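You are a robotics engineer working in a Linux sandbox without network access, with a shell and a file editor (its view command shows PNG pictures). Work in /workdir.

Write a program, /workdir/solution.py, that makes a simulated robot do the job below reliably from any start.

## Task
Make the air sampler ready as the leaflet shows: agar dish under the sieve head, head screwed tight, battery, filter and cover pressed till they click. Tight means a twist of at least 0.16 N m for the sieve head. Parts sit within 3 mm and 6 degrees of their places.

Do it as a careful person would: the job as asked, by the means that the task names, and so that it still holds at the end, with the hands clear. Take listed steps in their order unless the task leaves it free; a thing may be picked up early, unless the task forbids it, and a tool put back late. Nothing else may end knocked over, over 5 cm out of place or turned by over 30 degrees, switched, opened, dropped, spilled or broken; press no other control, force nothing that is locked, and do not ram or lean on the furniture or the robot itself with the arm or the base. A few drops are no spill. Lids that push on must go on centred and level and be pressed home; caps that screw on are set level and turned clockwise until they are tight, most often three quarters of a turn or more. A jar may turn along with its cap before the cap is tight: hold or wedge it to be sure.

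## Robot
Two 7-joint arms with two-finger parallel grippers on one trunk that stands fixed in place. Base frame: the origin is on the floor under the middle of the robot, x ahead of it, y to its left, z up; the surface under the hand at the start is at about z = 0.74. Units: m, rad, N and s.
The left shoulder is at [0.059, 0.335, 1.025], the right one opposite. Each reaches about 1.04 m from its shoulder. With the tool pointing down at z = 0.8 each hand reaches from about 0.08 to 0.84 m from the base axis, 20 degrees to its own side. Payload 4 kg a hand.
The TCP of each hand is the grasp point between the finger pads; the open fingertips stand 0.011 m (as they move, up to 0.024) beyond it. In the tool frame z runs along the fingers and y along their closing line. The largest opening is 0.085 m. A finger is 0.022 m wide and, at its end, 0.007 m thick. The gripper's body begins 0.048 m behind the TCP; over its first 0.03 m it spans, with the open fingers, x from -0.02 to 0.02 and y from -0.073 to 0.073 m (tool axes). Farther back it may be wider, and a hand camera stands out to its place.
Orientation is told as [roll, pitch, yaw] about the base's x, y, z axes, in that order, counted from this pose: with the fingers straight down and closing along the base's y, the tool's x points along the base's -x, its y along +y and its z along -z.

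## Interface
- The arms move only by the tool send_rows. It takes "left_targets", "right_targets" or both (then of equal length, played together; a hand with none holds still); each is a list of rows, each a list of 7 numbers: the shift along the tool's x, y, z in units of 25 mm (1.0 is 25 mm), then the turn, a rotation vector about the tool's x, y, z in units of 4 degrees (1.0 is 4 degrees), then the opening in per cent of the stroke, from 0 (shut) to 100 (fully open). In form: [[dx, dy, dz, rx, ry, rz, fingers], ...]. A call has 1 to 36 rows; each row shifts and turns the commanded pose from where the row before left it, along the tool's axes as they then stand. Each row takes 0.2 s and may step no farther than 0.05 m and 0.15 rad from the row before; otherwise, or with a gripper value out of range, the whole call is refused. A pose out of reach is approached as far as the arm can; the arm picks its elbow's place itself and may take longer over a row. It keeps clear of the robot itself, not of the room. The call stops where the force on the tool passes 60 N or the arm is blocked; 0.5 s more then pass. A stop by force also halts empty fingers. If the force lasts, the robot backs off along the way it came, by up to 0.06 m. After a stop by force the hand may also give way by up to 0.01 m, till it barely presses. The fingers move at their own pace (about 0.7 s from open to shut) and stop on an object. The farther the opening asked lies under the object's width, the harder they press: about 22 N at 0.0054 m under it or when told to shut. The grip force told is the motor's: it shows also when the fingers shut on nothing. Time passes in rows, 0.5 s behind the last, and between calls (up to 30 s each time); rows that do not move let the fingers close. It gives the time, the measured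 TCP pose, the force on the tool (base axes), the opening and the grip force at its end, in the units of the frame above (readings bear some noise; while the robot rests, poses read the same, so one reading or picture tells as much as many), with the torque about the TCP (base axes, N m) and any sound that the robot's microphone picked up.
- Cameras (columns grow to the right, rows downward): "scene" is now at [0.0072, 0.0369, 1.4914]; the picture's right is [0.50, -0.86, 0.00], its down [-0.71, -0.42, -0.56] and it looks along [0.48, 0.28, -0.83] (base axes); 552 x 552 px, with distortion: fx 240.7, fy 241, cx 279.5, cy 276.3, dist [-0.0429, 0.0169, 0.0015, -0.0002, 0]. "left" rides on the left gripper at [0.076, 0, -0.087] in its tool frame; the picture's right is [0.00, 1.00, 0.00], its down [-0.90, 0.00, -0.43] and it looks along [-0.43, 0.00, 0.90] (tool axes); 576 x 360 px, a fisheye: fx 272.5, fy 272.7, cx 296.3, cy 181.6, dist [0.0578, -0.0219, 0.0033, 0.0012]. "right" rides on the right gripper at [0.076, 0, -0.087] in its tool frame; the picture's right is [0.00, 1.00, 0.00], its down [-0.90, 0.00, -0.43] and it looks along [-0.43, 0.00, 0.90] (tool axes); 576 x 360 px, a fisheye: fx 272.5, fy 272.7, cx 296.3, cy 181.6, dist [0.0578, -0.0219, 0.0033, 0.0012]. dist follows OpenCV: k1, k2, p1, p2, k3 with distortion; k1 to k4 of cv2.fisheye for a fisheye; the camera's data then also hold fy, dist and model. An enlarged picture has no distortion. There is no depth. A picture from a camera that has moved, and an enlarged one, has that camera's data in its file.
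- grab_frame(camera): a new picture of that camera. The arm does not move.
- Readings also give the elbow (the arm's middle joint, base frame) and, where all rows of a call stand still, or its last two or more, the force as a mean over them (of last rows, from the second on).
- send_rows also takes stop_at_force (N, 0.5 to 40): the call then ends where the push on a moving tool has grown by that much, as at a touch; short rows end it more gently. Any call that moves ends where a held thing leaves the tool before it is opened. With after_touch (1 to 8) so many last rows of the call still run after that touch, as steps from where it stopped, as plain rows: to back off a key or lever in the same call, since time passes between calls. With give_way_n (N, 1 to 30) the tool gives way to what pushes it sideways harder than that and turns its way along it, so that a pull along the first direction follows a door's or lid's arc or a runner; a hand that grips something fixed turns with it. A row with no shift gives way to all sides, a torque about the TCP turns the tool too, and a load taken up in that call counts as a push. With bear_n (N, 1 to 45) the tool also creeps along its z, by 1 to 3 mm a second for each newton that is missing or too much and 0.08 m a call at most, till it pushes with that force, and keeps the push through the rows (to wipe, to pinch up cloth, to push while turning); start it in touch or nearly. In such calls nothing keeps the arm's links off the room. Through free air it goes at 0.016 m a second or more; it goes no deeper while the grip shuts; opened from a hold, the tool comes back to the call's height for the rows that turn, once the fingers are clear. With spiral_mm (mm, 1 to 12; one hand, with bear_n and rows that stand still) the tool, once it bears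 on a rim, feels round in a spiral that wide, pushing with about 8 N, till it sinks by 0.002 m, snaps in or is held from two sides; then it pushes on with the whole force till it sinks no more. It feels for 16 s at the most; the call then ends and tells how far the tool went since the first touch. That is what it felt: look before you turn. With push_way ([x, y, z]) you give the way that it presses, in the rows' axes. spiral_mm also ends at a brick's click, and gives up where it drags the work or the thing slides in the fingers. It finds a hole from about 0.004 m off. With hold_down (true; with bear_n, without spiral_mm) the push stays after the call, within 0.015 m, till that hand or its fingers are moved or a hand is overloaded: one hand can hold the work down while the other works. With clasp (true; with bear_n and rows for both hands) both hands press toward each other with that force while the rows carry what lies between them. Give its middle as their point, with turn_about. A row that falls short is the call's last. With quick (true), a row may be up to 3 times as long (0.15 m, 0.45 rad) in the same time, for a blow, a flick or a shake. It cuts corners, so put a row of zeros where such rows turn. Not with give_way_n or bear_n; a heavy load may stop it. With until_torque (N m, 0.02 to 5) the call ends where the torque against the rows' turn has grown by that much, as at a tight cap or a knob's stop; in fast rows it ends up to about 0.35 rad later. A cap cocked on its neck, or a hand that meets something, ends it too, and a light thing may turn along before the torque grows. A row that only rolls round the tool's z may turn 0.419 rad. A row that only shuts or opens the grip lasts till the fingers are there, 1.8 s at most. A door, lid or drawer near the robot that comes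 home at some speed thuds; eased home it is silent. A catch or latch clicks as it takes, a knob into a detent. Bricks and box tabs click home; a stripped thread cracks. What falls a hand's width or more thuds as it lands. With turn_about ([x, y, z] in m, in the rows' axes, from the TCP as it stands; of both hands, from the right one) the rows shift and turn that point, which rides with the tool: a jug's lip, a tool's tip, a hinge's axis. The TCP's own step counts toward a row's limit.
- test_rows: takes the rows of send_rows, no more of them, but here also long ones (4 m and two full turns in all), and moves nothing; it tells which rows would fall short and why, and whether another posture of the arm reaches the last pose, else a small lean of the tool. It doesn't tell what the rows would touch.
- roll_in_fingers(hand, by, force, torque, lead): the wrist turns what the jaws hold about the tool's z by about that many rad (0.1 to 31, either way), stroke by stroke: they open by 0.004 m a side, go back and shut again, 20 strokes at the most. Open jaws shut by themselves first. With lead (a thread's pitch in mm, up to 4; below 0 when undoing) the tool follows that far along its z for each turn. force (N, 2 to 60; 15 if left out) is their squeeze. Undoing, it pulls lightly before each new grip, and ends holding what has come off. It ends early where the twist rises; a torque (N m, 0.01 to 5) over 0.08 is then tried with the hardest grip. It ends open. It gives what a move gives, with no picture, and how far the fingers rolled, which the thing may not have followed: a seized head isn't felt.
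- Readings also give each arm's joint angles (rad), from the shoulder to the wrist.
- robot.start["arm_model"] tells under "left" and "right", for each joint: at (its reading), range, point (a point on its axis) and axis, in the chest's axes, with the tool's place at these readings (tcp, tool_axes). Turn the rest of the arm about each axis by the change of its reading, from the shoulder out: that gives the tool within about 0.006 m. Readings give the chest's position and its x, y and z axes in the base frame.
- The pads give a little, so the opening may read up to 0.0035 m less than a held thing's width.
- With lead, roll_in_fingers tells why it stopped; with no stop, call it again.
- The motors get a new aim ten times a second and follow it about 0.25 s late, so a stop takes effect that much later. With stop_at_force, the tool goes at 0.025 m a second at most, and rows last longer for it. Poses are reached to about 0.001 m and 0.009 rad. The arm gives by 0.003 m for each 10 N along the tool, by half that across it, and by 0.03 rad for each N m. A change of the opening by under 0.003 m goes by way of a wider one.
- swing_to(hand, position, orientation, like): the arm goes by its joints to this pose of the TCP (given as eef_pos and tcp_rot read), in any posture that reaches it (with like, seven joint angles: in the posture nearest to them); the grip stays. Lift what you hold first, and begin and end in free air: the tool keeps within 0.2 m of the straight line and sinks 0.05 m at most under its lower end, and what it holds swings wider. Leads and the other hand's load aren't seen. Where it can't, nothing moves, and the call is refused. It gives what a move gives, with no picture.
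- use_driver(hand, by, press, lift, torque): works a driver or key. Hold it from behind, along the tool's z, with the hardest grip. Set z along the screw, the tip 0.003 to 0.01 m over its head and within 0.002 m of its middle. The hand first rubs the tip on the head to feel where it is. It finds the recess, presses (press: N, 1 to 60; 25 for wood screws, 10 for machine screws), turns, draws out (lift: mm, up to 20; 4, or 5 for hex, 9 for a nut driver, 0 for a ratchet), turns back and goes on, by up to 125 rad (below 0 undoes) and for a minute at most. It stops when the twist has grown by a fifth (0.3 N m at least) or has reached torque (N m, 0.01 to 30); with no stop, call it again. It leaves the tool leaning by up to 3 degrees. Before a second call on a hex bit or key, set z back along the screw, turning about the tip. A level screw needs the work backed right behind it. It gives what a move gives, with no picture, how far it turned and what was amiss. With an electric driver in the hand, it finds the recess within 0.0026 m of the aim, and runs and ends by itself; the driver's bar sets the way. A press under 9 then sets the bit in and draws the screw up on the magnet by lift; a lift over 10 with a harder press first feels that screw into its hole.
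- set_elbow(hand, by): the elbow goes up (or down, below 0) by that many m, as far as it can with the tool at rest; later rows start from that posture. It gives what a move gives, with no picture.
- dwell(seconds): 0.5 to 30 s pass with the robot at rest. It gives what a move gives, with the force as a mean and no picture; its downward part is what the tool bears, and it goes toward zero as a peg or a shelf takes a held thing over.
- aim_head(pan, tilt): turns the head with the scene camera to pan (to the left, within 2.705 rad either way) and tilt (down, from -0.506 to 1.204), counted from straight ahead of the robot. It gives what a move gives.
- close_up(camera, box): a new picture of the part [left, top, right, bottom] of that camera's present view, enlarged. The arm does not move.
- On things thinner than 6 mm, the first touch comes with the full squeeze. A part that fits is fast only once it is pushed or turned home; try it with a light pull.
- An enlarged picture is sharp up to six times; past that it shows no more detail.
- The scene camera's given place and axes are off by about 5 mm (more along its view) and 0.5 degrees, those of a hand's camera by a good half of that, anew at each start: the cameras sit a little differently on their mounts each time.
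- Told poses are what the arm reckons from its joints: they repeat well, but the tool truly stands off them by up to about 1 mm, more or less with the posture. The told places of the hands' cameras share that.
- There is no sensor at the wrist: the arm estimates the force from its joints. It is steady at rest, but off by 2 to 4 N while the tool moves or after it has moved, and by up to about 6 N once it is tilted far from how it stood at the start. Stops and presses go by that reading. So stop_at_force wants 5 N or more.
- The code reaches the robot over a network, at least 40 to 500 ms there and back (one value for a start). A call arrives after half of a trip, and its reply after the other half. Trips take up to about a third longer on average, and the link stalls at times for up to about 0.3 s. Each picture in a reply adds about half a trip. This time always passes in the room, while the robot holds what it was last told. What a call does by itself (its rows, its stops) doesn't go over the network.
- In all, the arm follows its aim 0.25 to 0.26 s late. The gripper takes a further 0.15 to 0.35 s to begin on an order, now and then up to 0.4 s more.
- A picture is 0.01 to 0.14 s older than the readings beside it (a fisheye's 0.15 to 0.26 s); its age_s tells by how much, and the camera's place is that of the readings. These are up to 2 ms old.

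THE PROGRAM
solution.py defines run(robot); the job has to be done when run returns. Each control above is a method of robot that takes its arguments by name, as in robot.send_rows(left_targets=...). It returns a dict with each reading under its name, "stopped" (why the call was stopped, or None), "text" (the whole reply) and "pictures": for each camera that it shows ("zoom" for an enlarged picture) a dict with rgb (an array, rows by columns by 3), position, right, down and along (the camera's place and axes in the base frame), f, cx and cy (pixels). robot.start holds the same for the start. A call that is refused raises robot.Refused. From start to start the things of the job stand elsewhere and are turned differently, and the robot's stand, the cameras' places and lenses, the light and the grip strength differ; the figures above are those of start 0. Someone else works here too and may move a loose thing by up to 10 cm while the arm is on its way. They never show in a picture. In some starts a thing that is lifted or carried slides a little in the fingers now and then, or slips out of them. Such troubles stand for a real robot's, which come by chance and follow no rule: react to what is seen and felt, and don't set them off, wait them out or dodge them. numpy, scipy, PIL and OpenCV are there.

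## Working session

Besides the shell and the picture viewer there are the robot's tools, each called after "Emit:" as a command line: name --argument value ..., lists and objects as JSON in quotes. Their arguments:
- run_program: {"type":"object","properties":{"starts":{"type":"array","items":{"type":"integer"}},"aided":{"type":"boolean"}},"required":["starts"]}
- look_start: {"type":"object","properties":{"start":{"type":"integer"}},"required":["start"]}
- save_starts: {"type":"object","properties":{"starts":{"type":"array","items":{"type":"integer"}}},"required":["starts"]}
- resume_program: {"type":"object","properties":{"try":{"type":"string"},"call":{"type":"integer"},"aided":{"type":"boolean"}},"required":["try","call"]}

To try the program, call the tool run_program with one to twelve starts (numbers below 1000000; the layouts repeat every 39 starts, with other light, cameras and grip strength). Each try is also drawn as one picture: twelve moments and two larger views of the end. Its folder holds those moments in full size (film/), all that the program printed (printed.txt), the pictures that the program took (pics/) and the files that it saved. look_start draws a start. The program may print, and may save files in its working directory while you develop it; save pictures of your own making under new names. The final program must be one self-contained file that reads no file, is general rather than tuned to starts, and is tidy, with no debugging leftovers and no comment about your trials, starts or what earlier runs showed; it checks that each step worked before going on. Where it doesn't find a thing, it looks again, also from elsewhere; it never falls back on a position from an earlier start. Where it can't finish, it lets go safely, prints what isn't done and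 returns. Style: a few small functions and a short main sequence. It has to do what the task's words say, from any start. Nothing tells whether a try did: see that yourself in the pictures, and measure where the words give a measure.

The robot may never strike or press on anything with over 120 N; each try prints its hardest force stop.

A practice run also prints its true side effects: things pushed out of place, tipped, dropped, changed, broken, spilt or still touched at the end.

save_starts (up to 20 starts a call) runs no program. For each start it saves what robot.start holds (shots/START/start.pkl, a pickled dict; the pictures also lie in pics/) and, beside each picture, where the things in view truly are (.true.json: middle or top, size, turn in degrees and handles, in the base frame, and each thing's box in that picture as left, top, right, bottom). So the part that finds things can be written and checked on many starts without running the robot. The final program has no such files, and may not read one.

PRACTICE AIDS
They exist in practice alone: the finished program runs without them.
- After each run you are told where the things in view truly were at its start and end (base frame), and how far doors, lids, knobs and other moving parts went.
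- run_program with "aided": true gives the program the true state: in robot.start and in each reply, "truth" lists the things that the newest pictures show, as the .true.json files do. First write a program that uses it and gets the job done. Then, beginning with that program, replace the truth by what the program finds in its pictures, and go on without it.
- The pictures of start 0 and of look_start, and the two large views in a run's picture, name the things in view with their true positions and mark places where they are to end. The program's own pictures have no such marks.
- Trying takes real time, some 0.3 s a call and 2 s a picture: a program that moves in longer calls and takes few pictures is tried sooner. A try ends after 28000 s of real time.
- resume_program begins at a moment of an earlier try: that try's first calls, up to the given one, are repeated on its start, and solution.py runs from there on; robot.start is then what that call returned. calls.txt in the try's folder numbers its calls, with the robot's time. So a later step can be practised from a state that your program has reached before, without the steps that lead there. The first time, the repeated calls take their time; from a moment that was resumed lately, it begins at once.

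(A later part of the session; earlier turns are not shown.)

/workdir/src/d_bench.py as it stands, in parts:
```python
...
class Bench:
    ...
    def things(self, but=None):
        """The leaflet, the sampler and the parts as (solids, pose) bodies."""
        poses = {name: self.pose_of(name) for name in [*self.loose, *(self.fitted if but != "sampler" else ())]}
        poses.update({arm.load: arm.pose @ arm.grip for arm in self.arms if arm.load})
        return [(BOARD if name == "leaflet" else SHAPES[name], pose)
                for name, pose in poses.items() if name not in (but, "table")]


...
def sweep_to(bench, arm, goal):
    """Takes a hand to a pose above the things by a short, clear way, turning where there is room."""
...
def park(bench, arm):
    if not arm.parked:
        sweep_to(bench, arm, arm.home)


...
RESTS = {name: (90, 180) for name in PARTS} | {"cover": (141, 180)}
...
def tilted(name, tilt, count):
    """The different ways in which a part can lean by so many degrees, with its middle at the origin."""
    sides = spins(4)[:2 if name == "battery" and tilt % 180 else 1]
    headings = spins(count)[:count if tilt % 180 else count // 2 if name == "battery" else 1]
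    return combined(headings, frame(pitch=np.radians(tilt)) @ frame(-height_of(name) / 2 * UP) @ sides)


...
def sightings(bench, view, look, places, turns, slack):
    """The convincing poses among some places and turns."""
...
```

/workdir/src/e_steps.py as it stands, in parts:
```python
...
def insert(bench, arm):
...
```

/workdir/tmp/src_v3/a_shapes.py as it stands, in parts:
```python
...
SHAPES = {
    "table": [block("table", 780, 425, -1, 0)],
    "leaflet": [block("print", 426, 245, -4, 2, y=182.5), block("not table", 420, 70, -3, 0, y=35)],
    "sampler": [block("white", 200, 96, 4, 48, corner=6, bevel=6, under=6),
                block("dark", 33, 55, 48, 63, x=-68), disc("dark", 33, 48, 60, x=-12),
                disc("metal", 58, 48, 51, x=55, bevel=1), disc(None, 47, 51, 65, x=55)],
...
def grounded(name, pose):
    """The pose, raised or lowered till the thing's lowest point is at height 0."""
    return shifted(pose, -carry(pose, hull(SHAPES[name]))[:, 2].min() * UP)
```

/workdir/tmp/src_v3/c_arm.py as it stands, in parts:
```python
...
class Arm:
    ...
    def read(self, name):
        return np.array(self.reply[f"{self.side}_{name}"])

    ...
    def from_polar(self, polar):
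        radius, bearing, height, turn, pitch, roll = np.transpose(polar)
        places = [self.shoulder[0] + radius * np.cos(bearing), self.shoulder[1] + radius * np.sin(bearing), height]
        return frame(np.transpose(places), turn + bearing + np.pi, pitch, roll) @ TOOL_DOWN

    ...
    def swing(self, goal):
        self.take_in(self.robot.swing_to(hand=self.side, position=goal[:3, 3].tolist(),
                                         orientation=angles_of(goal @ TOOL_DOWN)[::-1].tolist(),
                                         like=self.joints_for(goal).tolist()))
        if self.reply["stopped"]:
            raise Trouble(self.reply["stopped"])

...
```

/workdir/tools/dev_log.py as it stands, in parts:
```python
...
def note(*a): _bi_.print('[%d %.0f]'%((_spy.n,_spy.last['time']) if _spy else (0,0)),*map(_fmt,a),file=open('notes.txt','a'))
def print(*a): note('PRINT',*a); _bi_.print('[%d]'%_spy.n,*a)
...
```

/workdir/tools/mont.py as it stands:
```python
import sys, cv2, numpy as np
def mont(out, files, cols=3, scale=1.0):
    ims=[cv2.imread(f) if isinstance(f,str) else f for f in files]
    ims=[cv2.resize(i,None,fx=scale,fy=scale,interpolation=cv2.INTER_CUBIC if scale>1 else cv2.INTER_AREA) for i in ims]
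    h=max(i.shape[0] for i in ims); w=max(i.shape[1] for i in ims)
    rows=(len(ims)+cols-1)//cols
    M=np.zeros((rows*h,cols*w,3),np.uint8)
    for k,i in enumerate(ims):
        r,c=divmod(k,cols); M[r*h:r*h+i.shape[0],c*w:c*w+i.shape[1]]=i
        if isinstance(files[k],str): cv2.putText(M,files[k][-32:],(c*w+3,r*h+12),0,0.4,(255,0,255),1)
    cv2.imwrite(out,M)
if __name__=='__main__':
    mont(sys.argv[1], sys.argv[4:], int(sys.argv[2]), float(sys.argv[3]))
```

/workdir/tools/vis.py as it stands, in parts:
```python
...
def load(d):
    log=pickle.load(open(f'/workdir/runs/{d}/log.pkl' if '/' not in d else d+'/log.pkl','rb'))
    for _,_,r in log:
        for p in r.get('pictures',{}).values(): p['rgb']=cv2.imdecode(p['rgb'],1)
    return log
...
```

```bash
cd /workdir && cat src/e_*.py; cat tmp/lean.py; cat tmp/lim.py; cat tools/build.sh; cat tools/ed.py
```

```text
# -------------------------------------------------------------------------------------- steps

HANDY = (0.45, 0)               # a spot that both arms reach with ease
LEAD = 0.003 / (2 * np.pi)      # how far the sieve head sinks for each radian
TIGHT_SEAT = 0.052
TIGHT_TWIST = 0.2
FIRM_TWIST = 0.32     # ends a stroke at the end of the thread
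HARD_TWIST = 0.55     # ends a stroke anywhere


def get_ready(bench):
    bench.loose["table"] = find_table(bench)
    for arm in bench.arms:
        draw_back(bench, arm)
        arm.calibrate()
    if not notice(bench, overview(bench), "leaflet"):
        survey(bench, "leaflet")
    rough = dict(bench.loose)
    survey(bench, "sampler")
    head_camera_error = (bench.loose["sampler"] - rough.get("sampler", np.inf))[:3, 3]
    if np.linalg.norm(head_camera_error) < 0.035:
        for name in rough:
            if name == "leaflet" or bench.loose[name] is rough[name]:
                bench.loose[name] = shifted(rough[name], head_camera_error)


def hover(bench, wanted, plan):
    """Brings a hand above the pose that a plan gives, planning anew until the view from there agrees."""
    if wanted and wanted not in bench.loose:
        survey(bench, wanted)
    arm, pose, *_ = plan()
    for _ in range(5):
        arm.jaws = arm.jaws if arm.load else STROKE
        travel(bench, arm, above(pose))
        if not notice(bench, arm.look(WIDE), wanted) and wanted:
            survey(bench, wanted)
        arm, pose, *details = plan()
        if gap(arm.pose, above(pose)) < 0.02 and turn_between(arm.pose, pose) < 0.3:
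            return arm, pose, *details
    raise Trouble("things do not stay where they were seen")


def pick_up(bench, name):
    """Lifts a part, if possible in a hold in which the same hand can put it in."""
    def plan():
        options = []
        for arm, (penalty, width, tools) in product(bench.arms, [*holds(name), *slanting_holds(name)]):
            putting, _ = easiest(bench, arm, bench.seat(name) @ tools, width + 0.008, name)
            regripping = 12 if lets_stand(tools[0], width) else 35
            for cramped, opening in ((0, width + 0.016), (2, width + 0.007)):
                taking, pose = easiest(bench, arm, bench.loose[name] @ tools, opening, name)
                options.append((penalty + cramped + taking + min(putting, regripping), arm, pose, width, opening))
        return cheapest(options, f"take the {name}")

    arm, pose, width, opening = hover(bench, name, plan)
    arm.jaws = opening
    arm.move(shifted(pose, 0.05 * UP))
    pose = confirm(bench, arm.look(NEAR), name) @ pose
    arm.approach(pose)
    note("at", arm.pose, (arm.pose - pose)[:3, 3] * 1e3)
    arm.close_on(width, 0.008)
    arm.load, arm.grip = name, inv(arm.pose) @ bench.loose.pop(name)
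    arm.grip[1, 3] = -arm.grip[1, 2] * height_of(name) / 2
    arm.move(above(arm.pose))
    return arm


def measure_load(arm, view):
    """Finds how the held part lies in the fingers now: as it did, unless slid or swung fits better."""
    def edges(result):
        return borne_out(view, solids, *result)

    tool, solids = arm.pose, SHAPES[arm.load]
    slides = frame(grid([-0.004, 0, 0.004], [0], np.arange(0, 0.013, 0.003)))
    swings = combined(slides[1::2], frame(pitch=np.array([-0.2, 0.2])))
    pose, support = refit(view, solids, tool @ arm.grip, SLID, tool)
    for changes, slack, good_enough in ((slides, SLID, 0.85), (slides, SWUNG, 0.78), (swings, SWUNG, 0.6)):
        if support < good_enough:
            other = max((fit(view, solids, guess, slack, tool) for guess in tool @ changes @ arm.grip), key=edges)
            if other[1] > support + 0.05 and edges(other) > 1.1 * edges((pose, support)):
                pose, support = other
    note("  load", support, pose, miss(arm.load, pose), "slid", inv(tool) @ pose @ inv(arm.grip))
    if support < 0.4:
        raise Trouble(f"the {arm.load} is not seen in the fingers")
    arm.grip = inv(tool) @ pose


def let_go(arm):
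    arm.set_jaws(arm.read("opening") + 0.008)
    arm.load = None
    arm.move(above(arm.pose))


def set_down(bench, arm):
    """Puts the held part on a free spot near both arms: upright if it can, else ready to be stood up."""
    def plan():
        spots = carry(bench.loose["table"], grid(np.arange(-0.3, 0.31, 0.04), np.arange(-0.11, 0.1, 0.03)))
        crowding = ramp(distance(bench.things(name), spots + 0.01 * UP), 0.07, 0.04)
        ranks = (10 * crowding + 3 * np.linalg.norm(spots[:, :2] - HANDY, axis=1))[crowding < 1].repeat(24)
        places = combined(frame(spots[crowding < 1]), spins(24))
        next_hold = places @ frame((height_of(name) / 2 + 0.018, 0, 0.026), pitch=np.pi / 4) @ TOOL_DOWN
        standing_up = np.min([descent_cost(bench, hand, next_hold, 0.06, name) for hand in bench.arms], 0)
        options = []
        for tilt in (0, 45, 60, 141) if name == "cover" else (0, 90, 180):
            turns = frame(pitch=np.radians(tilt)) @ rolls(name)
            rest = grounded(name, turns[(turns @ inv(arm.grip))[:, 2, 2].argmin()])
            poses = places @ rest @ inv(arm.grip)
            elsewhere = 0.5 * (gap(above(poses), arm.pose) > 0.015)
            costs = (ranks + tilt + bool(tilt) * standing_up.clip(0, 20) + detour(arm, poses) + elsewhere
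                     + descent_cost(bench, arm, poses, arm.read("opening") + 0.008, name))
            options.append((costs.min(), arm, poses[costs.argmin()]))
        return cheapest(options, f"set the {name} down")

    name = arm.load
    _, pose = hover(bench, None, plan)
    arm.move(shifted(pose, 0.025 * UP))
    arm.feel(shifted(pose, -MM * UP), 6, 0.002)
    note("set down", (arm.pose - pose)[:3, 3] * 1e3, arm.read("force"))
    bench.loose[name] = pose @ arm.grip
    let_go(arm)


def placing(bench, arm):
    """The cost and the tool pose of the easiest way to have the held part in its seat."""
    poses = bench.seat(arm.load) @ symmetries(arm.load) @ inv(arm.grip)
    return easiest(bench, arm, poses, arm.read("opening") + 0.008, arm.load)


def ways_out(bench, name):
    """Ways to slide a part along the table, pushed from behind or drawn by a flat top.

    Gives a cost, where the fingertips begin, what they may touch there and their way.
    """
    points = carry(bench.loose[name], hull(SHAPES[name]))
    middle = (points.min(0) + points.max(0)) / 2
    for heading in spins(16)[:, :3, 0]:
        way = 0.05 * heading
        room = distance(bench.things(name), points + np.linspace(0, way, 6)[:, None]).min(1)
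        if room.min() > min(room[0], 0.004) - MM and carry(inv(bench.loose["table"]), middle + way)[0, 1] > -0.16:
            rank = 50 * np.linalg.norm((middle + way)[:2] - HANDY) - 150 * min(room[-1], 0.04)
            behind = middle + (((points - middle) @ heading).min() - 0.012) * heading
            yield rank, np.r_[behind[:2], TABLE_Z + 0.006], None, way
            if name == "battery" or bench.loose[name][2, 2] < -0.9:
                yield rank, np.r_[middle[:2], points[:, 2].max() - 0.003], name, way


def slide_out(bench, name):
    """Slides a part that no hand has room to take toward the open, with shut fingers."""
    def plan():
        options = []
        for arm, (rank, start, touched, way) in product(bench.arms, ways_out(bench, name)):
            for penalty, poses in touches(start):
                costs = (descent_cost(bench, arm, poses, 0, touched) + detour(arm, poses)
                         + descent_cost(bench, arm, shifted(poses, way), 0, name))
                options.append((rank + penalty + costs.min(), arm, poses[costs.argmin()], way))
        return cheapest(options, f"reach the {name}")

    arm, pose, way = hover(bench, name, plan)
    arm.set_jaws(0)
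    if not arm.feel(pose, 20):
        note("drag down", (arm.pose - pose)[:3, 3] * 1e3, arm.read("force"))
        arm.feel(shifted(pose, way), 15)
    note("dragged", (arm.pose - pose)[:3, 3] * 1e3, arm.read("force"))
    arm.move(above(arm.pose))
    survey(bench, name)


def fetch(bench, name):
    """Gets a part into a hand that can put it in; a fallen or far one is set down and taken anew."""
    for _ in range(5):
        try:
            arm = pick_up(bench, name)
        except NoRoom:
            slide_out(bench, name)
            continue
        if np.isfinite(placing(bench, arm)[0]):
            return arm
        set_down(bench, arm)
    raise Trouble(f"no hand can hold the {name} so that it goes in")


def insert(bench, arm):
    name, part = arm.load, PARTS[arm.load]

    def plan():
        awkward, pose = placing(bench, arm)
        return cheapest([(awkward, arm, pose)], f"put the {name} in")

    def height():
        return (inv(bench.loose["sampler"]) @ arm.pose @ arm.grip)[2, 3]

    hover(bench, "sampler", plan)
    measure_load(arm, arm.look(NEAR))
    poised, entered = (part.mouth - part.seat + 0.006) * UP, (part.mouth + part.seat) / 2
    goal = plan()[1]
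    arm.move(above(goal))
    arm.heard = ""
    arm.approach(shifted(goal, poised))
    view = arm.look(NEAR)
    measure_load(arm, view)
    confirm(bench, view, "sampler")
    goal = plan()[1]
    note("correction", (goal - arm.pose)[:3, 3] * 1e3)
    way_in = np.vstack([line(arm.pose, shifted(goal, poised - 0.003 * UP), 0.002),
                        line(shifted(goal, poised - 0.003 * UP), shifted(goal, -0.002 * UP), 0.002)])
    arm.follow(way_in, stop_at_force=7)
    note("down", height(), (goal - arm.pose)[:3, 3] * 1e3, arm.read("force"))
    if height() > entered:
        arm.follow([arm.pose] * 3, bear_n=8, spiral_mm=3, push_way=(-arm.pose[2, :3]).tolist())
        note("spiral", height(), (goal - arm.pose)[:3, 3] * 1e3, arm.read("force"))
    if height() > entered:
        raise Trouble(f"the {name} did not enter its seat")
    if name in CLICKING and "snap" not in arm.heard:
        arm.feel(shifted(arm.pose, (part.seat - height() - 0.012) * UP), 22, 0.002)
        note("pressed", height(), arm.read("force"))
    if name in CLICKING and "snap" in arm.heard:
        bench.secured.add(name)
    bench.fitted[name] = frame((part.x, 0, part.seat))
    let_go(arm)
    inspect(bench, arm, name)


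def inspect(bench, arm, name):
    """Checks by a hand camera that a part sits where it belongs; if not, it counts as loose again."""
    def looks():
        if arm:
            yield arm.look(NEAR)
        yield look_down_at(bench, bench.seat(name)[:3, 3])
        survey(bench, "sampler")
        yield look_down_at(bench, bench.seat(name)[:3, 3])

    room = 0.006 if name in CLICKING and name not in bench.secured else 0.003
    for view in looks():
        if locate(bench, view, "sampler"):
            place = bench.pose_of(name)
            for pose, *_ in seat_sightings(view.behind(bench.things(name)), name, place):
                if gap(pose, place) < room and pose[2, 2] > np.cos(np.radians(5)):
                    return
    del bench.fitted[name]
    bench.secured.discard(name)
    raise Trouble(f"the {name} does not sit in its place")


def press_home(bench, name):
    """Presses on a part with shut fingers if it has not clicked yet."""
    def plan():
        options = []
        for arm, (penalty, poses) in product(bench.arms, touches(bench.seat(name)[:3, 3] + height_of(name) * UP)):
            awkward, pose = easiest(bench, arm, poses, 0, name)
            options.append((awkward + penalty, arm, pose))
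        return cheapest(options, f"press the {name}")

    arm, pose = hover(bench, "sampler", plan)
    arm.set_jaws(0)
    arm.heard = ""
    arm.feel(shifted(pose, -0.012 * UP), 32)
    note("top press", (arm.pose - pose)[:3, 3] * 1e3, arm.read("force"))
    arm.move(above(pose))
    if "snap" in arm.heard:
        bench.secured.add(name)
    arm.set_jaws(STROKE)
    inspect(bench, arm, name)
    if name not in bench.secured:
        raise Trouble(f"the {name} did not click")


def twist_head(bench, arm, hold, angle, gently):
    """One stroke from a hold in the head's frame: grip, turn clockwise, let go and turn back.

    Gives whether the head resisted on the way, and the twist that it held at the end.
    """
    def turned(angle, sink, step):
        share = np.linspace(0, 1, int(abs(angle) / step) + 2)
        return bench.pose_of("head") @ frame(-sink * share[:, None] * UP, -angle * share) @ hold

    width, free_height = PARTS["head"].widths[0], bench.fitted["head"][2, 3] - TIGHT_SEAT
    way = turned(angle, min(angle * LEAD, free_height), 0.07 if gently else 0.14)
    arm.close_on(width, 0.0065)
    unloaded = arm.read("moment")[2]
    if gently:
        for start, end in zip(way, way[1:]):
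            arm.run_through([end], start)
            note("   step", arm.read("moment")[2] - unloaded)
            run_down = angles_of(way[0] @ inv(end))[0] * LEAD > free_height
            resisted = arm.read("moment")[2] - unloaded > (FIRM_TWIST if run_down else HARD_TWIST)
            if resisted:
                break
    else:
        resisted = bool(arm.follow(way[1:], way[0], until_torque=0.45))
        end = arm.pose if resisted else way[-1]
    loaded = arm.read("moment")[2]
    arm.set_jaws(width + 0.008)
    twist, angle = loaded - arm.read("moment")[2], angles_of(way[0] @ inv(end))[0]
    note("stroke", free_height / LEAD, angle, "twist", twist, arm.pose)
    bench.fitted["head"][2, 3] -= min(angle * LEAD, free_height)
    arm.run_through(turned(angle, 0, 0.14)[-2::-1], end)
    return resisted, twist


def screw_tight(bench):
    """Runs the sieve head down its thread, then turns it by short strokes till it holds the twist."""
    def plan():
        options, lowest = [], bench.loose["sampler"] @ frame((PARTS["head"].x, 0, TIGHT_SEAT))
        for arm, (penalty, width, tools) in product(bench.arms, holds("head")):
            costs = descent_cost(bench, arm, lowest @ tools, width + 0.008, "head")
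            for steps in (12, 8, 4):
                worst = np.max([np.roll(costs, k) for k in range(steps + 1)], 0) + detour(arm, lowest @ tools)
                hold = tools[worst.argmin()]
                options.append((penalty + worst.min() + 8 / steps, arm, bench.pose_of("head") @ hold,
                                hold, 2 * np.pi * steps / len(tools)))
        return cheapest(options, "turn the head")

    arm, start, hold, stroke = hover(bench, "sampler", plan)
    arm.jaws = PARTS["head"].widths[0] + 0.008
    arm.move(shifted(start, 0.025 * UP))
    confirm(bench, arm.look(NEAR), "sampler")
    arm.approach(bench.pose_of("head") @ hold)
    for _ in range(int(20 / stroke) + 10):
        free_turn = (bench.fitted["head"][2, 3] - TIGHT_SEAT) / LEAD - 0.3
        resisted = free_turn > 0.01 and twist_head(bench, arm, hold, min(free_turn, stroke), gently=False)[0]
        if (resisted or free_turn < stroke) and all(
                twist_head(bench, arm, hold, 0.69, gently=True)[1] > TIGHT_TWIST for _ in range(2)):
            break
    else:
        raise Trouble("the head does not come tight")
    bench.fitted["head"][2, 3] = TIGHT_SEAT
    arm.move(above(arm.pose))
    inspect(bench, arm, "head")
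    bench.secured |= {"dish", "head"}


def back_off(bench):
    """Lifts the hands clear and puts down what they still hold."""
    for arm in bench.arms:
        arm.take_in(bench.robot.dwell(seconds=0.5))
        if arm.read("opening") < arm.jaws + 0.002:
            arm.load = None
        if arm.pose[2, 3] < TRAVEL_Z - 0.005:
            if not arm.load:
                arm.set_jaws(arm.read("opening") + 0.006)
            arm.move(above(arm.pose))
    for arm in bench.arms:
        if abs(arm.read("joint angles")[2]) > 1.4:
            park(bench, arm)
        if arm.load:
            set_down(bench, arm)


def recheck_dish(bench):
    """Makes sure that a mishap with the head has left the dish in its seat, unless the head hides it."""
    if "head" not in bench.loose:
        survey(bench, "head")
    if gap(bench.loose["head"], bench.seat("head")) > 0.02:
        inspect(bench, None, "dish")


def assemble(bench):
    """Fits and secures the parts in their order, going on from what is done already."""
    if "dish" in bench.fitted and "head" not in bench.fitted:
        recheck_dish(bench)
    for name in PARTS:
        if name not in bench.fitted:
            insert(bench, fetch(bench, name))
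        if name in CLICKING and name not in bench.secured:
            press_home(bench, name)
        if name == "head" and name not in bench.secured:
            screw_tight(bench)


def withdraw(bench):
    back_off(bench)
    for arm in bench.arms:
        park(bench, arm)


def persevere(step, bench, attempts):
    """Does a step, backing off and taking it up again after a trouble. Gives whether it got done."""
    troubles = Counter()
    while troubles.total() < attempts and max(troubles.values(), default=0) < 6:
        try:
            if troubles:
                back_off(bench)
            step(bench)
            return True
        except (Trouble, bench.robot.Refused) as trouble:
            print("Trouble:", trouble)
            troubles[str(trouble)] += 1
    return False


def run(robot):
    bench = Bench(robot)
    if persevere(get_ready, bench, 4):
        persevere(assemble, bench, 20)
    if not persevere(withdraw, bench, 3):
        print("The hands could not be taken clear.")
    undone = [name for name in PARTS if name not in bench.secured]
    print("Not fitted and secured: " + ", ".join(undone) if undone else "The air sampler is ready.")
_LIMIT=620
_pick=pick_up; _dropped={'battery','filter'}; _rng=None
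def pick_up(bench,name):
    global _rng
    arm=_pick(bench,name)
    if name not in _dropped:
        _dropped.add(name)
        _rng=_rng or np.random.default_rng(int(abs(bench.loose['table'][0,3])*1e6))
        out=_rng.uniform(.25,.7)*{'dish':.019,'head':.027,'cover':.03,'battery':.011,'filter':.008}[name]-.003
        pts=np.vstack([grid(np.linspace(-.04,.07,6),[-.048-out,.048+out],[.051]),grid([.1+out],[0],[.051])])
        pts=carry(bench.loose['sampler'],pts); pts=pts[distance(bench.things('sampler')[:-1],pts-.04*UP)>.05]
        pts=pts[carry(inv(bench.loose['table']),pts)[:,1]>-.11]
        if not len(pts): return arm
        c,pose=easiest(bench,arm,combined(frame(pts),spins(24))@inv(arm.grip),arm.read('opening')+.02,name)
        if np.isinf(c): return arm
        travel(bench,arm,above(pose)); arm.move(pose)
        arm.set_jaws(arm.read('opening')+.02); arm.load=None; arm.move(above(pose))
        note('DROPPED',name)
        raise Trouble('dev drop '+name)
    return arm
_LIMIT=420
_gr=get_ready
def get_ready(bench):
    truth=bench.robot.grab_frame(camera='scene').get('truth',[])+bench.robot.start.get('truth',[])
    for t in truth:
        n=_NAMES.get(t['name'])
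        if n in PARTS and t['centre'][2]>.8:
            bench.fitted[n]=frame((PARTS[n].x,0,TIGHT_SEAT if n=='head' else PARTS[n].seat))
            if n!='dish': bench.secured.add(n)
    for t in truth:
        if bench.fitted and t['name']=='air sampler': bench.loose['sampler']=frame([*t['centre'][:2],TABLE_Z],np.radians(t['yaw']))
    _gr(bench)
cd /workdir; cat src/[a-z]_*.py $1 tools/dev_log.py > solution.py; python3 -m pyflakes solution.py 2>/dev/null; python3 -c "import ast;ast.parse(open('/workdir/solution.py').read())"
def ed(f,*pairs):
    p='/workdir/src/'+{'a':'a_shapes','b':'b_vision','c':'c_arm','d':'d_bench','e':'e_steps'}[f]+'.py'; s=open(p).read()
    for a,b in zip(pairs[::2],pairs[1::2]):
        if isinstance(a,tuple):
            i=s.index(a[0]); j=s.index(a[1],i) if a[1] else len(s); s=s[:i]+b+s[j:]
        else:
            assert s.count(a)==1,(a,s.count(a)); s=s.replace(a,b)
    open(p,'w').write(s)
```

```bash
cd /workdir && ls runs | tail -20; sed -n 128,160p runs/043_start18/calls.txt | cut -c1-200; cat tools/dev_log.py; cat tools/t_head2.py
```

```text
040_start3908
040_start3911
040_start3914
040_start3915
040_start3916
040_start3917
040_start3918
040_start3919
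040_start3920
040_start3921
040_start3922
040_start3923
041_start3918
042_start3918
043_start10
043_start18
043_start19
043_start23
043_start28
043_start5
128 283.9 s dwell
129 285.0 s dwell
130 285.1 s close_up
131 298.5 s send_rows
132 298.6 s grab_frame
133 298.8 s close_up
134 303.0 s send_rows
135 308.4 s swing_to
136 310.6 s send_rows
137 310.6 s close_up
138 316.5 s send_rows
139 316.6 s close_up
140 323.9 s send_rows
141 324.9 s dwell
142 326.0 s dwell
143 326.9 s send_rows
144 328.0 s dwell
145 329.1 s dwell
146 330.1 s send_rows
147 331.2 s dwell
148 332.2 s dwell
149 333.2 s send_rows
150 334.2 s dwell
151 335.3 s dwell
152 336.2 s send_rows
153 337.3 s dwell
154 338.4 s dwell
155 339.3 s send_rows
156 340.4 s dwell
157 341.4 s dwell
158 342.3 s send_rows
159 343.4 s dwell
160 344.5 s dwell


import pickle as _pk, time as _time
np.set_printoptions(precision=2,suppress=True,linewidth=200)
_NAMES={'air sampler':'sampler','agar dish':'dish','battery pack':'battery','exhaust filter':'filter','sieve head':'head','dust cover':'cover','leaflet':'leaflet'}
_spy=None
_LIMIT=globals().get('_LIMIT',260)
def _fmt(a):
    if isinstance(a,np.ndarray) and a.shape==(4,4):
        b=a@TOOL_DOWN if a[2,2]<-.5 else a
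        return '<'+' '.join('%.1f'%x for x in a[:3,3]*1e3)+' | '+' '.join('%.1f'%x for x in np.degrees(angles_of(b)))+'>'
    if isinstance(a,(float,np.floating)): return '%.4g'%a
    return str(a)
import builtins as _bi_
def note(*a): _bi_.print('[%d %.0f]'%((_spy.n,_spy.last['time']) if _spy else (0,0)),*map(_fmt,a),file=open('notes.txt','a'))
def print(*a): note('PRINT',*a); _bi_.print('[%d]'%_spy.n,*a)
def miss(name,pose):
    if pose is None or name=='leaflet': return ''
    for t in _spy.log[-1][2].get('truth',[]):
        if _NAMES.get(t['name'])==name:
            h={'sampler':.0325}.get(name,max(s.high for s in SHAPES[name])/2)
            return 'MISS '+str(((pose[:3,3]+h*pose[:3,2]-t['centre'])*1e3).round(1))+' tilt %s'%t['tilt']
    return ''
class _Spy:
    def __init__(s,robot): s._r=robot; s.start=robot.start; s.Refused=robot.Refused; s.log=[('start',{},s._slim(robot.start))]; s.n=0; s.truth={}; s.last=robot.start
    def _slim(s,r): return {k:v for k,v in r.items() if k!='text'}
    def __getattr__(s,name):
        f=getattr(s._r,name)
        def call(**k):
            s.n+=1
            if s.n>_LIMIT: raise SystemError('dev call limit')
            try: r=f(**k)
            except Exception as e:
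                s.log.append((name,k,{'refused':str(e)})); raise
            s.log.append((name,k,s._slim(r)))
            if 'time' in r: s.last=r
            if r.get('stopped') or r.get('heard'): note('   ..',name,{a:b for a,b in k.items() if 'targets' not in a},str(r.get('stopped'))[:110],r.get('heard'),r.get('left_force'),r.get('right_force'))
            return r
        return call
    def save(s):
        for _,_,r in s.log:
            r['pictures']={c:dict(p,rgb=cv2.imencode('.png',p['rgb'])[1]) for c,p in r.get('pictures',{}).items()}
        _pk.dump(s.log,open('log.pkl','wb'))
_bench=None
_binit=Bench.__init__
def _bi(self,robot):
    global _bench
    _bench=self; _binit(self,robot)
Bench.__init__=_bi
_vinit=View.__init__
def _vi(self,picture,*a,**k):
    _vinit(self,picture,*a,**k)
    if _spy and _bench and _spy.log[-1][0]=='close_up':
        _spy.log[-1][2]['state']=dict(loose=dict(_bench.loose),fitted={k:v.copy() for k,v in _bench.fitted.items()},clicked=set(_bench.secured),arms=[dict(mount=x.mount,load=x.load,grip=x.grip,home=x.home,jaws=x.jaws,reply={k:v for k,v in x.reply.items() if k.startswith(x.side)}) for x in _bench.arms])
View.__init__=_vi
_run=run
def run(robot):
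    global _spy
    if 'left' not in robot.start.get('pictures',{}):
        robot.start['pictures']={c:robot.grab_frame(camera=c)['pictures'][c] for c in ('left','right')}
    _spy=_Spy(robot); t0=_time.process_time()
    try: _run(_spy)
    except SystemError as e: print(e)
    finally: note('cpu',_time.process_time()-t0); _spy.save()
import sys,time; sys.path.insert(0,'/workdir/tools')
import os,warnings; os.environ['OMP_NUM_THREADS']='1'; os.environ['OPENBLAS_NUM_THREADS']='1'; warnings.simplefilter('ignore')
import vis; from vis import *
from multiprocessing import Pool
cv2.setNumThreads(1); vis.note=lambda *a:None
CONVINCING['fallen head']=(.62,.45); CONVINCING['head']=(.62,.4)
def job(d):
    log=load(d); out=[]; sw=[]
    for k,(n,a,r) in enumerate(log):
        if n=='swing_to' and 'time' in r: sw.append((d[14:],k,a['hand'],log[k-1][2].get(a['hand']+'_joint angles'),r[a['hand']+'_joint angles'],a.get('like')))
        if n!='close_up' or 'state' not in r or 'leaflet' not in r['state']['loose'] or a['camera']=='scene': continue
        T={NAMES.get(t['name']):t for t in r.get('truth',[])}; st=r['state']; name='head'; t=T.get(name)
        if name in st['fitted'] or any(q['load'] for q in st['arms']) or 'sampler' not in st['loose']: continue
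        if not (t and t['tilt']>30) and (k*7+len(log))%9: continue
        b,arm,v=restore(log,k); w=v.behind(b.things(name)); h=height_of(name)/2; S=[]
        for look,P in ((name,standing_poses(b,name)),('fallen head',fallen_poses(b,name))):
            for p,su,ed,m in sightings(b,w,look,*P):
                tilt=np.degrees(np.arccos(p[2,2].clip(-1,1)))
                e=np.linalg.norm(p[:3,3]+h*p[:3,2]-t['centre']) if t else 1
                S.append((e<.008 and abs(tilt-t['tilt'])<15,(m-su-.05*p[2,2])/.6,su,tilt,ed,e))
        out.append((d[14:],k,t and t['tilt'],bool(t and w.shows(np.array(t['centre']))),a['box'][2]-a['box'][0],np.array(S).reshape(-1,6)))
    return out,sw
if __name__=='__main__':
    D=[os.path.dirname(f) for f in sorted(glob.glob('/workdir/runs/*/log.pkl')) if f[14:17]>='019']
    R=Pool(2).map(job,D,1); pickle.dump(R,open('/workdir/tmp/head2.pkl','wb'))
    SW=sum((r[1] for r in R),[]); print(len(SW))
    for s in SW:
        if abs(s[4][2])>.5: print(s[:3],np.round(s[3][:3],2),np.round(s[4][:3],2),np.round(s[5][:3],2))
```

```bash
cd /workdir && cat > /tmp/q.py <<'E'
import sys; sys.path.insert(0,'/workdir/tools')
from vis import *
log=load('/workdir/runs/043_start18')
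for k in range(128,146):
    n,a,r=log[k]
    if 'time' in r and n in('send_rows','swing_to'):
        print(k,n,[x for x in a if x!='like'],np.round(r['left_joint angles'],2),np.round(r['right_joint angles'],2),r.get('stopped'), np.round(a.get('like',[0]),2))
print(log[0][2]['arm_model']['right']['range'])
R=pickle.load(open('/workdir/tmp/head2.pkl','rb'))
SW=sum((r[1] for r in R),[])
for s in SW:
    if abs(s[4][2])>.4: print(s[:3],np.round(s[3],2),np.round(s[4],2),np.round(s[5][:3],2))
E
python3 /tmp/q.py; cat tools/vis.py
```

```text
131 send_rows ['right_targets'] [-2.95  0.35 -1.78  2.05  0.37  1.19 -1.99] [-1.31 -0.07  0.18  2.08  0.01  1.13  1.48] None [0]
134 send_rows ['left_targets'] [-1.84  0.04 -1.7   2.02  0.04  1.12 -1.7 ] [-1.31 -0.07  0.18  2.08  0.01  1.13  1.48] None [0]
135 swing_to ['hand', 'position', 'orientation'] [-1.78  0.03 -1.62  2.02  0.03  1.12 -1.69] [-1.31 -0.06  0.18  2.08  0.01  1.13  1.48] None [-0.13 -0.03 -0.    2.05 -0.    1.12 -1.7 ]
136 send_rows ['left_targets'] [-2.5  -0.48 -1.94  1.76 -0.47  1.23 -1.15] [-1.31 -0.06  0.18  2.08  0.01  1.13  1.48] None [0]
138 send_rows ['left_targets'] [-2.15 -0.6  -2.13  1.5  -0.51  1.32 -1.25] [-1.31 -0.07  0.18  2.08  0.01  1.13  1.48] None [0]
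140 send_rows ['left_targets'] [-3.06 -1.04 -1.47  1.33 -1.07  1.77  0.02] [-1.31 -0.07  0.18  2.08  0.01  1.13  1.48] None [0]
143 send_rows ['left_targets'] [-3.06 -1.04 -1.46  1.36 -1.06  1.76  0.02] [-1.31 -0.06  0.18  2.08  0.01  1.13  1.48] None [0]
[[-3.05433, 3.05433], [-2.19911, 2.19911], [-3.05433, 3.05433], [0.03491, 2.53073], [-3.05433, 3.05433], [-2.04204, 2.04204], [-3.05433, 3.05433]]
('025_start84', 8, 'right') [ 1.21 -0.05  1.32  1.94  0.04  1.21 -3.05] [ 1.76 -0.05  1.9   2.    0.04  1.12 -1.5 ] [-0.12  0.04  0.  ]
('043_start18', 135, 'left') [-1.84  0.04 -1.7   2.02  0.04  1.12 -1.7 ] [-1.78  0.03 -1.62  2.02  0.03  1.12 -1.69] [-0.13 -0.03 -0.  ]
import glob, pickle, sys, json
for f in sorted(glob.glob('/workdir/src/[a-z]_*.py')): exec(compile(open(f).read(),f,'exec'))
from mont import mont
np.set_printoptions(precision=2,suppress=True,linewidth=170)
inv=np.linalg.inv
def toolpose(r,side='left'):
    ro,pi,ya=r[side+'_tcp_rot']; return frame(r[side+'_eef_pos'],ya,pi,ro)@TOOL_DOWN
def six(T): return np.r_[T[:3,3]*1e3,np.degrees(Rotation.from_matrix(T[:3,:3]).as_rotvec())]
def draw(view,bodies,scale=2,crop=True,size=None):
    im=cv2.resize(view.picture['rgb'][...,::-1],None,fx=scale,fy=scale,interpolation=cv2.INTER_CUBIC); allp=[]
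    for solids,pose in bodies:
        pts,n,found,merit=match_outline(view,solids,pose,2.5); px=view.project(carry(pose,pts)); allp.append(px)
        e=((px-found)*n).sum(1)
        for p,m,k in zip(px,merit,e):
            cv2.circle(im,tuple(np.round(((p+.5)*scale-.5)*8).astype(int)),8,(0,255,0) if m>.1 and abs(k)<.6 else (0,200,255) if m>.1 else (0,0,255),-1,cv2.LINE_AA,3)
    allp=np.vstack(allp) if allp else []
    if crop and len(allp):
        lo=((allp.min(0)-12)*scale).clip(0).astype(int); hi=((allp.max(0)+12)*scale).astype(int); im=im[lo[1]:hi[1],lo[0]:hi[0]]
    if size: k=size/max(im.shape); im=cv2.resize(im,None,fx=k,fy=k,interpolation=cv2.INTER_AREA if k<1 else cv2.INTER_CUBIC)
    return im
def load(d):
    log=pickle.load(open(f'/workdir/runs/{d}/log.pkl' if '/' not in d else d+'/log.pkl','rb'))
    for _,_,r in log:
        for p in r.get('pictures',{}).values(): p['rgb']=cv2.imdecode(p['rgb'],1)
    return log
NAMES={'air sampler':'sampler','agar dish':'dish','battery pack':'battery','exhaust filter':'filter','sieve head':'head','dust cover':'cover','leaflet':'leaflet'}
def truth_poses(tr): return {NAMES[t['name']]:frame([*t['centre'][:2],t['foot_top_z'][0]],np.radians(t['yaw'])) for t in tr if t['name'] in NAMES}
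def start_truth(s): return truth_poses([t for c in('scene','left','right') for t in json.load(open(f'/workdir/shots/{s}/pics/000_{c}.true.json'))['things']])

def _fmt(a):
    if isinstance(a,np.ndarray) and a.shape==(4,4):
        b=a@TOOL_DOWN if a[2,2]<-.5 else a
        return '<'+' '.join('%.1f'%x for x in a[:3,3]*1e3)+' | '+' '.join('%.1f'%x for x in np.degrees(angles_of(b)))+'>'
    if isinstance(a,(float,np.floating)): return '%.3g'%a
    return str(a)
def note(*a): print(*map(_fmt,a))
class Fake:
    def __init__(s,start): s.start=start

TRUTH=[]
def miss(name,pose):
    if pose is None or name=='leaflet': return ''
    for t in TRUTH:
        if NAMES.get(t['name'])==name:
            h={'sampler':.0325}.get(name,max(s.high for s in SHAPES[name])/2)
            return 'MISS '+str(((pose[:3,3]+h*pose[:3,2]-t['centre'])*1e3).round(1))+' tilt %s'%t['tilt']
    return ''
def restore(log,k):
    """bench and view as they were at close_up call k"""
    name,args,r=log[k]; st=r['state']; b=Bench(Fake(log[0][2])); b.loose=dict(st['loose']); b.fitted=dict(st['fitted']); TRUTH[:]=r.get('truth',[])
    for a,d in zip(b.arms,st['arms']): a.__dict__.update(d)
    if args['camera']=='scene': return b,None,View(r['pictures']['zoom'])
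    a=b.arms[args['camera']=='right']
    return b,a,View(r['pictures']['zoom'],a.pose@a.mount,[(finger_solids(a.read('opening')),a.pose)])
def overlay(b,v,scale=1.3):
    im=cv2.resize(v.picture['rgb'][...,::-1],None,fx=scale,fy=scale,interpolation=cv2.INTER_CUBIC)
    P={n:b.pose_of(n) for n in [*b.loose,*b.fitted] if n!='table'}; P.update({a.load:a.pose@a.grip for a in b.arms if a.load})
    for n,pose in P.items():
        pts,nn,found,merit=match_outline(v.behind(b.things(n)),SHAPES[n],pose,2.5); px=v.project(carry(pose,pts)); e=((px-found)*nn).sum(1)
        for p,m,k in zip(px,merit,e):
            cv2.circle(im,tuple(np.round(((p+.5)*scale-.5)*8).astype(int)),7,(0,255,0) if m>.1 and abs(k)<1.2 else (0,200,255) if m>.1 else (0,0,255),-1,cv2.LINE_AA,3)
    return im
```

```bash
cd /workdir && cat > /tmp/q.py <<'E'
import pickle, numpy as np
from collections import Counter
R=pickle.load(open('/workdir/tmp/head2.pkl','rb'))
O=sum((r[0] for r in R),[])
def ev(up,s90=.88,show=False):
    C=Counter()
    for d,k,tilt,shows,box,S in O:
        ok,sc,su,ti,ed,e=S.T
        acc=np.where(ti<30,(sc>.75)&(su>.45),(sc>s90)&(su>.55))
        if up: acc|=(ti>150)&(sc>up[0])&(su>up[1])
        m=np.where(acc,.6*sc+su+.05*np.cos(np.radians(ti)),-1)
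        cls='none' if tilt is None else 'stand' if tilt<15 else 'up' if tilt>165 else 'side' if abs(tilt-90)<10 else 'lean'
        res='-' if not acc.any() else 'ok' if ok[m.argmax()] else 'WRONG%d'%round(ti[m.argmax()]/90)
        C[cls,shows,res]+=1
        if show and res.startswith('WRONG'): print(d,k,tilt,box,S[m.argmax()].round(2))
    for k in sorted(C): print('  ',k,C[k])
for up in (None,(.62,.76),(.62,.7)):
    print(up); ev(up,show=up==(.62,.76))
E
python3 /tmp/q.py
```

```text
None
   ('lean', False, '-') 2
   ('lean', True, '-') 7
   ('side', True, '-') 35
   ('side', True, 'ok') 4
   ('stand', False, '-') 108
   ('stand', True, '-') 30
   ('stand', True, 'WRONG2') 1
   ('stand', True, 'ok') 62
   ('up', False, '-') 13
   ('up', True, '-') 38
   ('up', True, 'WRONG0') 30
   ('up', True, 'ok') 15
(0.62, 0.76)
020_start17 17 180 360 [0.0e+00 8.2e-01 5.8e-01 1.0e-02 3.2e+01 0.0e+00]
020_start17 37 180 360 [ 0.    0.8   0.46  0.   39.    0.  ]
020_start17 47 180 360 [ 0.    0.81  0.55  0.   46.45  0.  ]
020_start17 86 180 250 [0.00e+00 7.70e-01 6.30e-01 7.00e-02 1.58e+02 0.00e+00]
025_start54 107 0 360 [0.0000e+00 9.0000e-01 6.2000e-01 1.7999e+02 7.8000e+01 1.0000e-02]
042_start3918 148 180 360 [ 0.    0.77  0.68  0.   51.    0.  ]
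043_start10 161 180 250 [0.00e+00 7.60e-01 6.20e-01 1.20e-01 1.59e+02 0.00e+00]
043_start18 101 180 360 [ 0.    0.98  0.63  0.   42.    0.  ]
043_start18 107 180 250 [0.00e+00 8.50e-01 5.40e-01 1.10e-01 1.49e+02 0.00e+00]
043_start23 160 180 360 [0.0e+00 7.5e-01 5.2e-01 1.0e-02 6.4e+01 0.0e+00]
043_start23 170 180 360 [0.0e+00 7.5e-01 5.2e-01 1.0e-02 6.4e+01 0.0e+00]
043_start23 200 180 360 [0.0e+00 7.5e-01 5.3e-01 1.0e-02 6.5e+01 0.0e+00]
043_start5 301 180 360 [ 0.    0.95  0.82  0.   45.    0.  ]
   ('lean', False, '-') 2
   ('lean', True, '-') 7
   ('side', True, '-') 35
   ('side', True, 'ok') 4
   ('stand', False, '-') 108
   ('stand', True, '-') 30
   ('stand', True, 'WRONG2') 1
   ('stand', True, 'ok') 62
   ('up', False, '-') 13
   ('up', True, '-') 25
   ('up', True, 'WRONG0') 12
   ('up', True, 'ok') 46
(0.62, 0.7)
   ('lean', False, '-') 2
   ('lean', True, '-') 7
   ('side', True, '-') 35
   ('side', True, 'ok') 4
   ('stand', False, '-') 108
   ('stand', True, '-') 29
   ('stand', True, 'WRONG2') 2
   ('stand', True, 'ok') 62
   ('up', False, '-') 13
   ('up', True, '-') 25
   ('up', True, 'WRONG0') 12
   ('up', True, 'ok') 46
```

```bash
cd /workdir && cat > /tmp/q.py <<'E'
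import pickle, numpy as np
np.set_printoptions(precision=2,suppress=True,linewidth=170)
R=pickle.load(open('/workdir/tmp/head2.pkl','rb'))
O=sum((r[0] for r in R),[])
for d,k,tilt,shows,box,S in O:
    if tilt and shows and (abs(tilt-90)<10):
        ok=S[S[:,0]>0]; print(d,k,tilt,box,len(S),ok[ok[:,2].argmax()][1:5] if len(ok) else '')
print()
for d,k,tilt,shows,box,S in O:
    if tilt==180 and box==250:
        print(d,k,shows,[tuple(x[1:4].round(2).tolist()) for x in S if x[5]<.008])
E
python3 /tmp/q.py
```

```text
020_start17 98 90 360 2 
020_start17 100 90 250 0 
020_start17 106 90 360 4 
020_start17 108 90 250 0 
042_start3918 54 90 360 0 
042_start3918 56 90 250 1 
042_start3918 66 90 360 1 
042_start3918 71 90 360 0 
042_start3918 73 90 250 0 
042_start3918 83 90 360 1 [ 0.81  0.47 90.01 53.  ]
042_start3918 88 90 360 1 
042_start3918 89 90 360 2 
042_start3918 91 90 250 1 
042_start3918 101 90 360 2 [ 0.81  0.51 90.01 58.  ]
042_start3918 106 90 360 1 
042_start3918 108 90 250 0 
042_start3918 118 90 360 0 
042_start3918 123 90 360 0 
042_start3918 125 90 250 1 
042_start3918 135 90 360 2 [ 0.9   0.49 90.   69.  ]
042_start3918 140 90 360 0 
042_start3918 142 90 250 0 
042_start3918 174 90 360 0 
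042_start3918 176 90 250 1 
043_start10 173 90 360 2 [  0.98   0.67  89.98 112.  ]
043_start10 175 90 360 1 
043_start10 177 90 250 1 
043_start10 214 90 360 3 
043_start10 216 90 250 2 
043_start18 122 90 360 1 
043_start18 124 90 250 1 
043_start19 167 90 360 1 [  0.93   0.76  90.01 112.  ]
043_start19 170 90 360 3 
043_start19 172 90 250 4 
043_start28 192 90 360 1 [  0.9    0.7   90.01 100.  ]
043_start28 195 90 360 4 
043_start28 197 90 250 1 [  0.66   0.77  90.04 338.  ]
043_start5 319 90 360 1 [  0.86   0.78  90.01 112.  ]
043_start5 321 90 250 2 [  0.91   0.68  90.08 213.  ]

020_start17 21 False []
020_start17 35 True []
020_start17 39 False []
020_start17 49 False []
020_start17 63 False []
020_start17 67 False []
020_start17 80 False []
020_start17 86 True [(0.77, 0.63, 0.07)]
042_start3918 160 True [(0.68, 0.62, 0.05)]
043_start10 132 True [(0.75, 0.9, 179.98)]
043_start10 161 True [(0.76, 0.62, 0.12)]
043_start10 202 True [(0.79, 0.59, 0.05), (0.81, 0.92, 179.98)]
043_start18 107 True [(0.85, 0.54, 0.11)]
043_start19 142 True [(0.66, 0.58, 0.0)]
043_start19 155 True [(0.67, 0.58, 0.05)]
043_start23 152 True [(0.7, 0.89, 179.96)]
043_start23 162 True [(0.69, 0.9, 179.99)]
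043_start23 172 True [(0.68, 0.89, 179.96)]
043_start23 182 True [(0.68, 0.89, 179.94)]
043_start23 192 True [(0.68, 0.87, 179.97)]
043_start23 202 True [(0.68, 0.9, 179.95)]
043_start28 179 True []
043_start5 242 False []
043_start5 255 False []
043_start5 259 True [(0.68, 0.94, 179.97)]
043_start5 269 True [(0.68, 0.94, 179.92)]
043_start5 279 True []
043_start5 307 True [(0.64, 0.6, 0.06)]
```

```bash
cd /workdir/tools && python3 - <<'E'
from ed import ed
ed('c','''    def to_polar(self, pose):''','''    @property
    def twisted(self):
        return abs(self.read("joint angles")[2]) > 1.2

    def to_polar(self, pose):''')
ed('d',('def travel(bench','    sweep_to(bench, arm, goal)\n    if bench'),'''def unwind(bench, arm, goal):
    """Draws a hand in, facing a goal, and there takes the twist out of its shoulder."""
    _, bearing, _, turn, _, _ = arm.to_polar(goal)
    for radius in (0.27, 0.32, 0.37):
        facing = arm.from_polar([radius, bearing, 1.0, np.clip(turn, -2, 2), 0, 0])
        sweep_to(bench, arm, facing)
        arm.swing(facing)
        note("unwound", radius, arm.read("joint angles"))
        if not arm.twisted:
            return


def travel(bench, arm, goal):
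    """Parks the other arm and brings this one out, with its elbow up, to a pose above the things."""
    for other in bench.arms:
        if other is not arm:
            park(bench, other)
    if arm.parked:
        unwind(bench, arm, goal)
''',
'''def fallen_poses(bench, name):
    turns = [grounded(name, turn) for tilt in RESTS[name] for turn in tilted(name, tilt, 24)]''','''def fallen_poses(bench, name, tilts=None):
    turns = [grounded(name, turn) for tilt in tilts or RESTS[name] for turn in tilted(name, tilt, 24)]''',
'''    if thorough:
        seen += seat_sightings''','''    if name == "head" and thorough:
        seen += sightings(bench, view, "upturned head", *fallen_poses(bench, name, [180]))
    if thorough:
        seen += seat_sightings''',
'''"fallen head": (0.88, 0.55),''','''"fallen head": (0.88, 0.55), "upturned head": (0.5, 0.78),''')
ed('a','''FALLEN_LOOKS =''','''SHAPES["upturned head"] = SHAPES["fallen head"]
FALLEN_LOOKS =''')
ed('e','''        if abs(arm.read("joint angles")[2]) > 1.4:
            park(bench, arm)''','''        if arm.twisted and not arm.parked:
            unwind(bench, arm, arm.pose)''')
E
sed -e "s/^CONVINCING.*/CONVINCING['upturned head']=(.35,.5)/" -e "s/('fallen head',fallen_poses(b,name))/('fallen head',fallen_poses(b,name)),('upturned head',fallen_poses(b,name,[180]))/" -e "s/head2.pkl/head3.pkl/" -e "s/%9: continue/%5: continue/" t_head2.py > t_head3.py; time python3 t_head3.py
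```

```text
Still running in the background as job /tmp/bash_jobs.1000/035e23c695dc (pid 13342).
```

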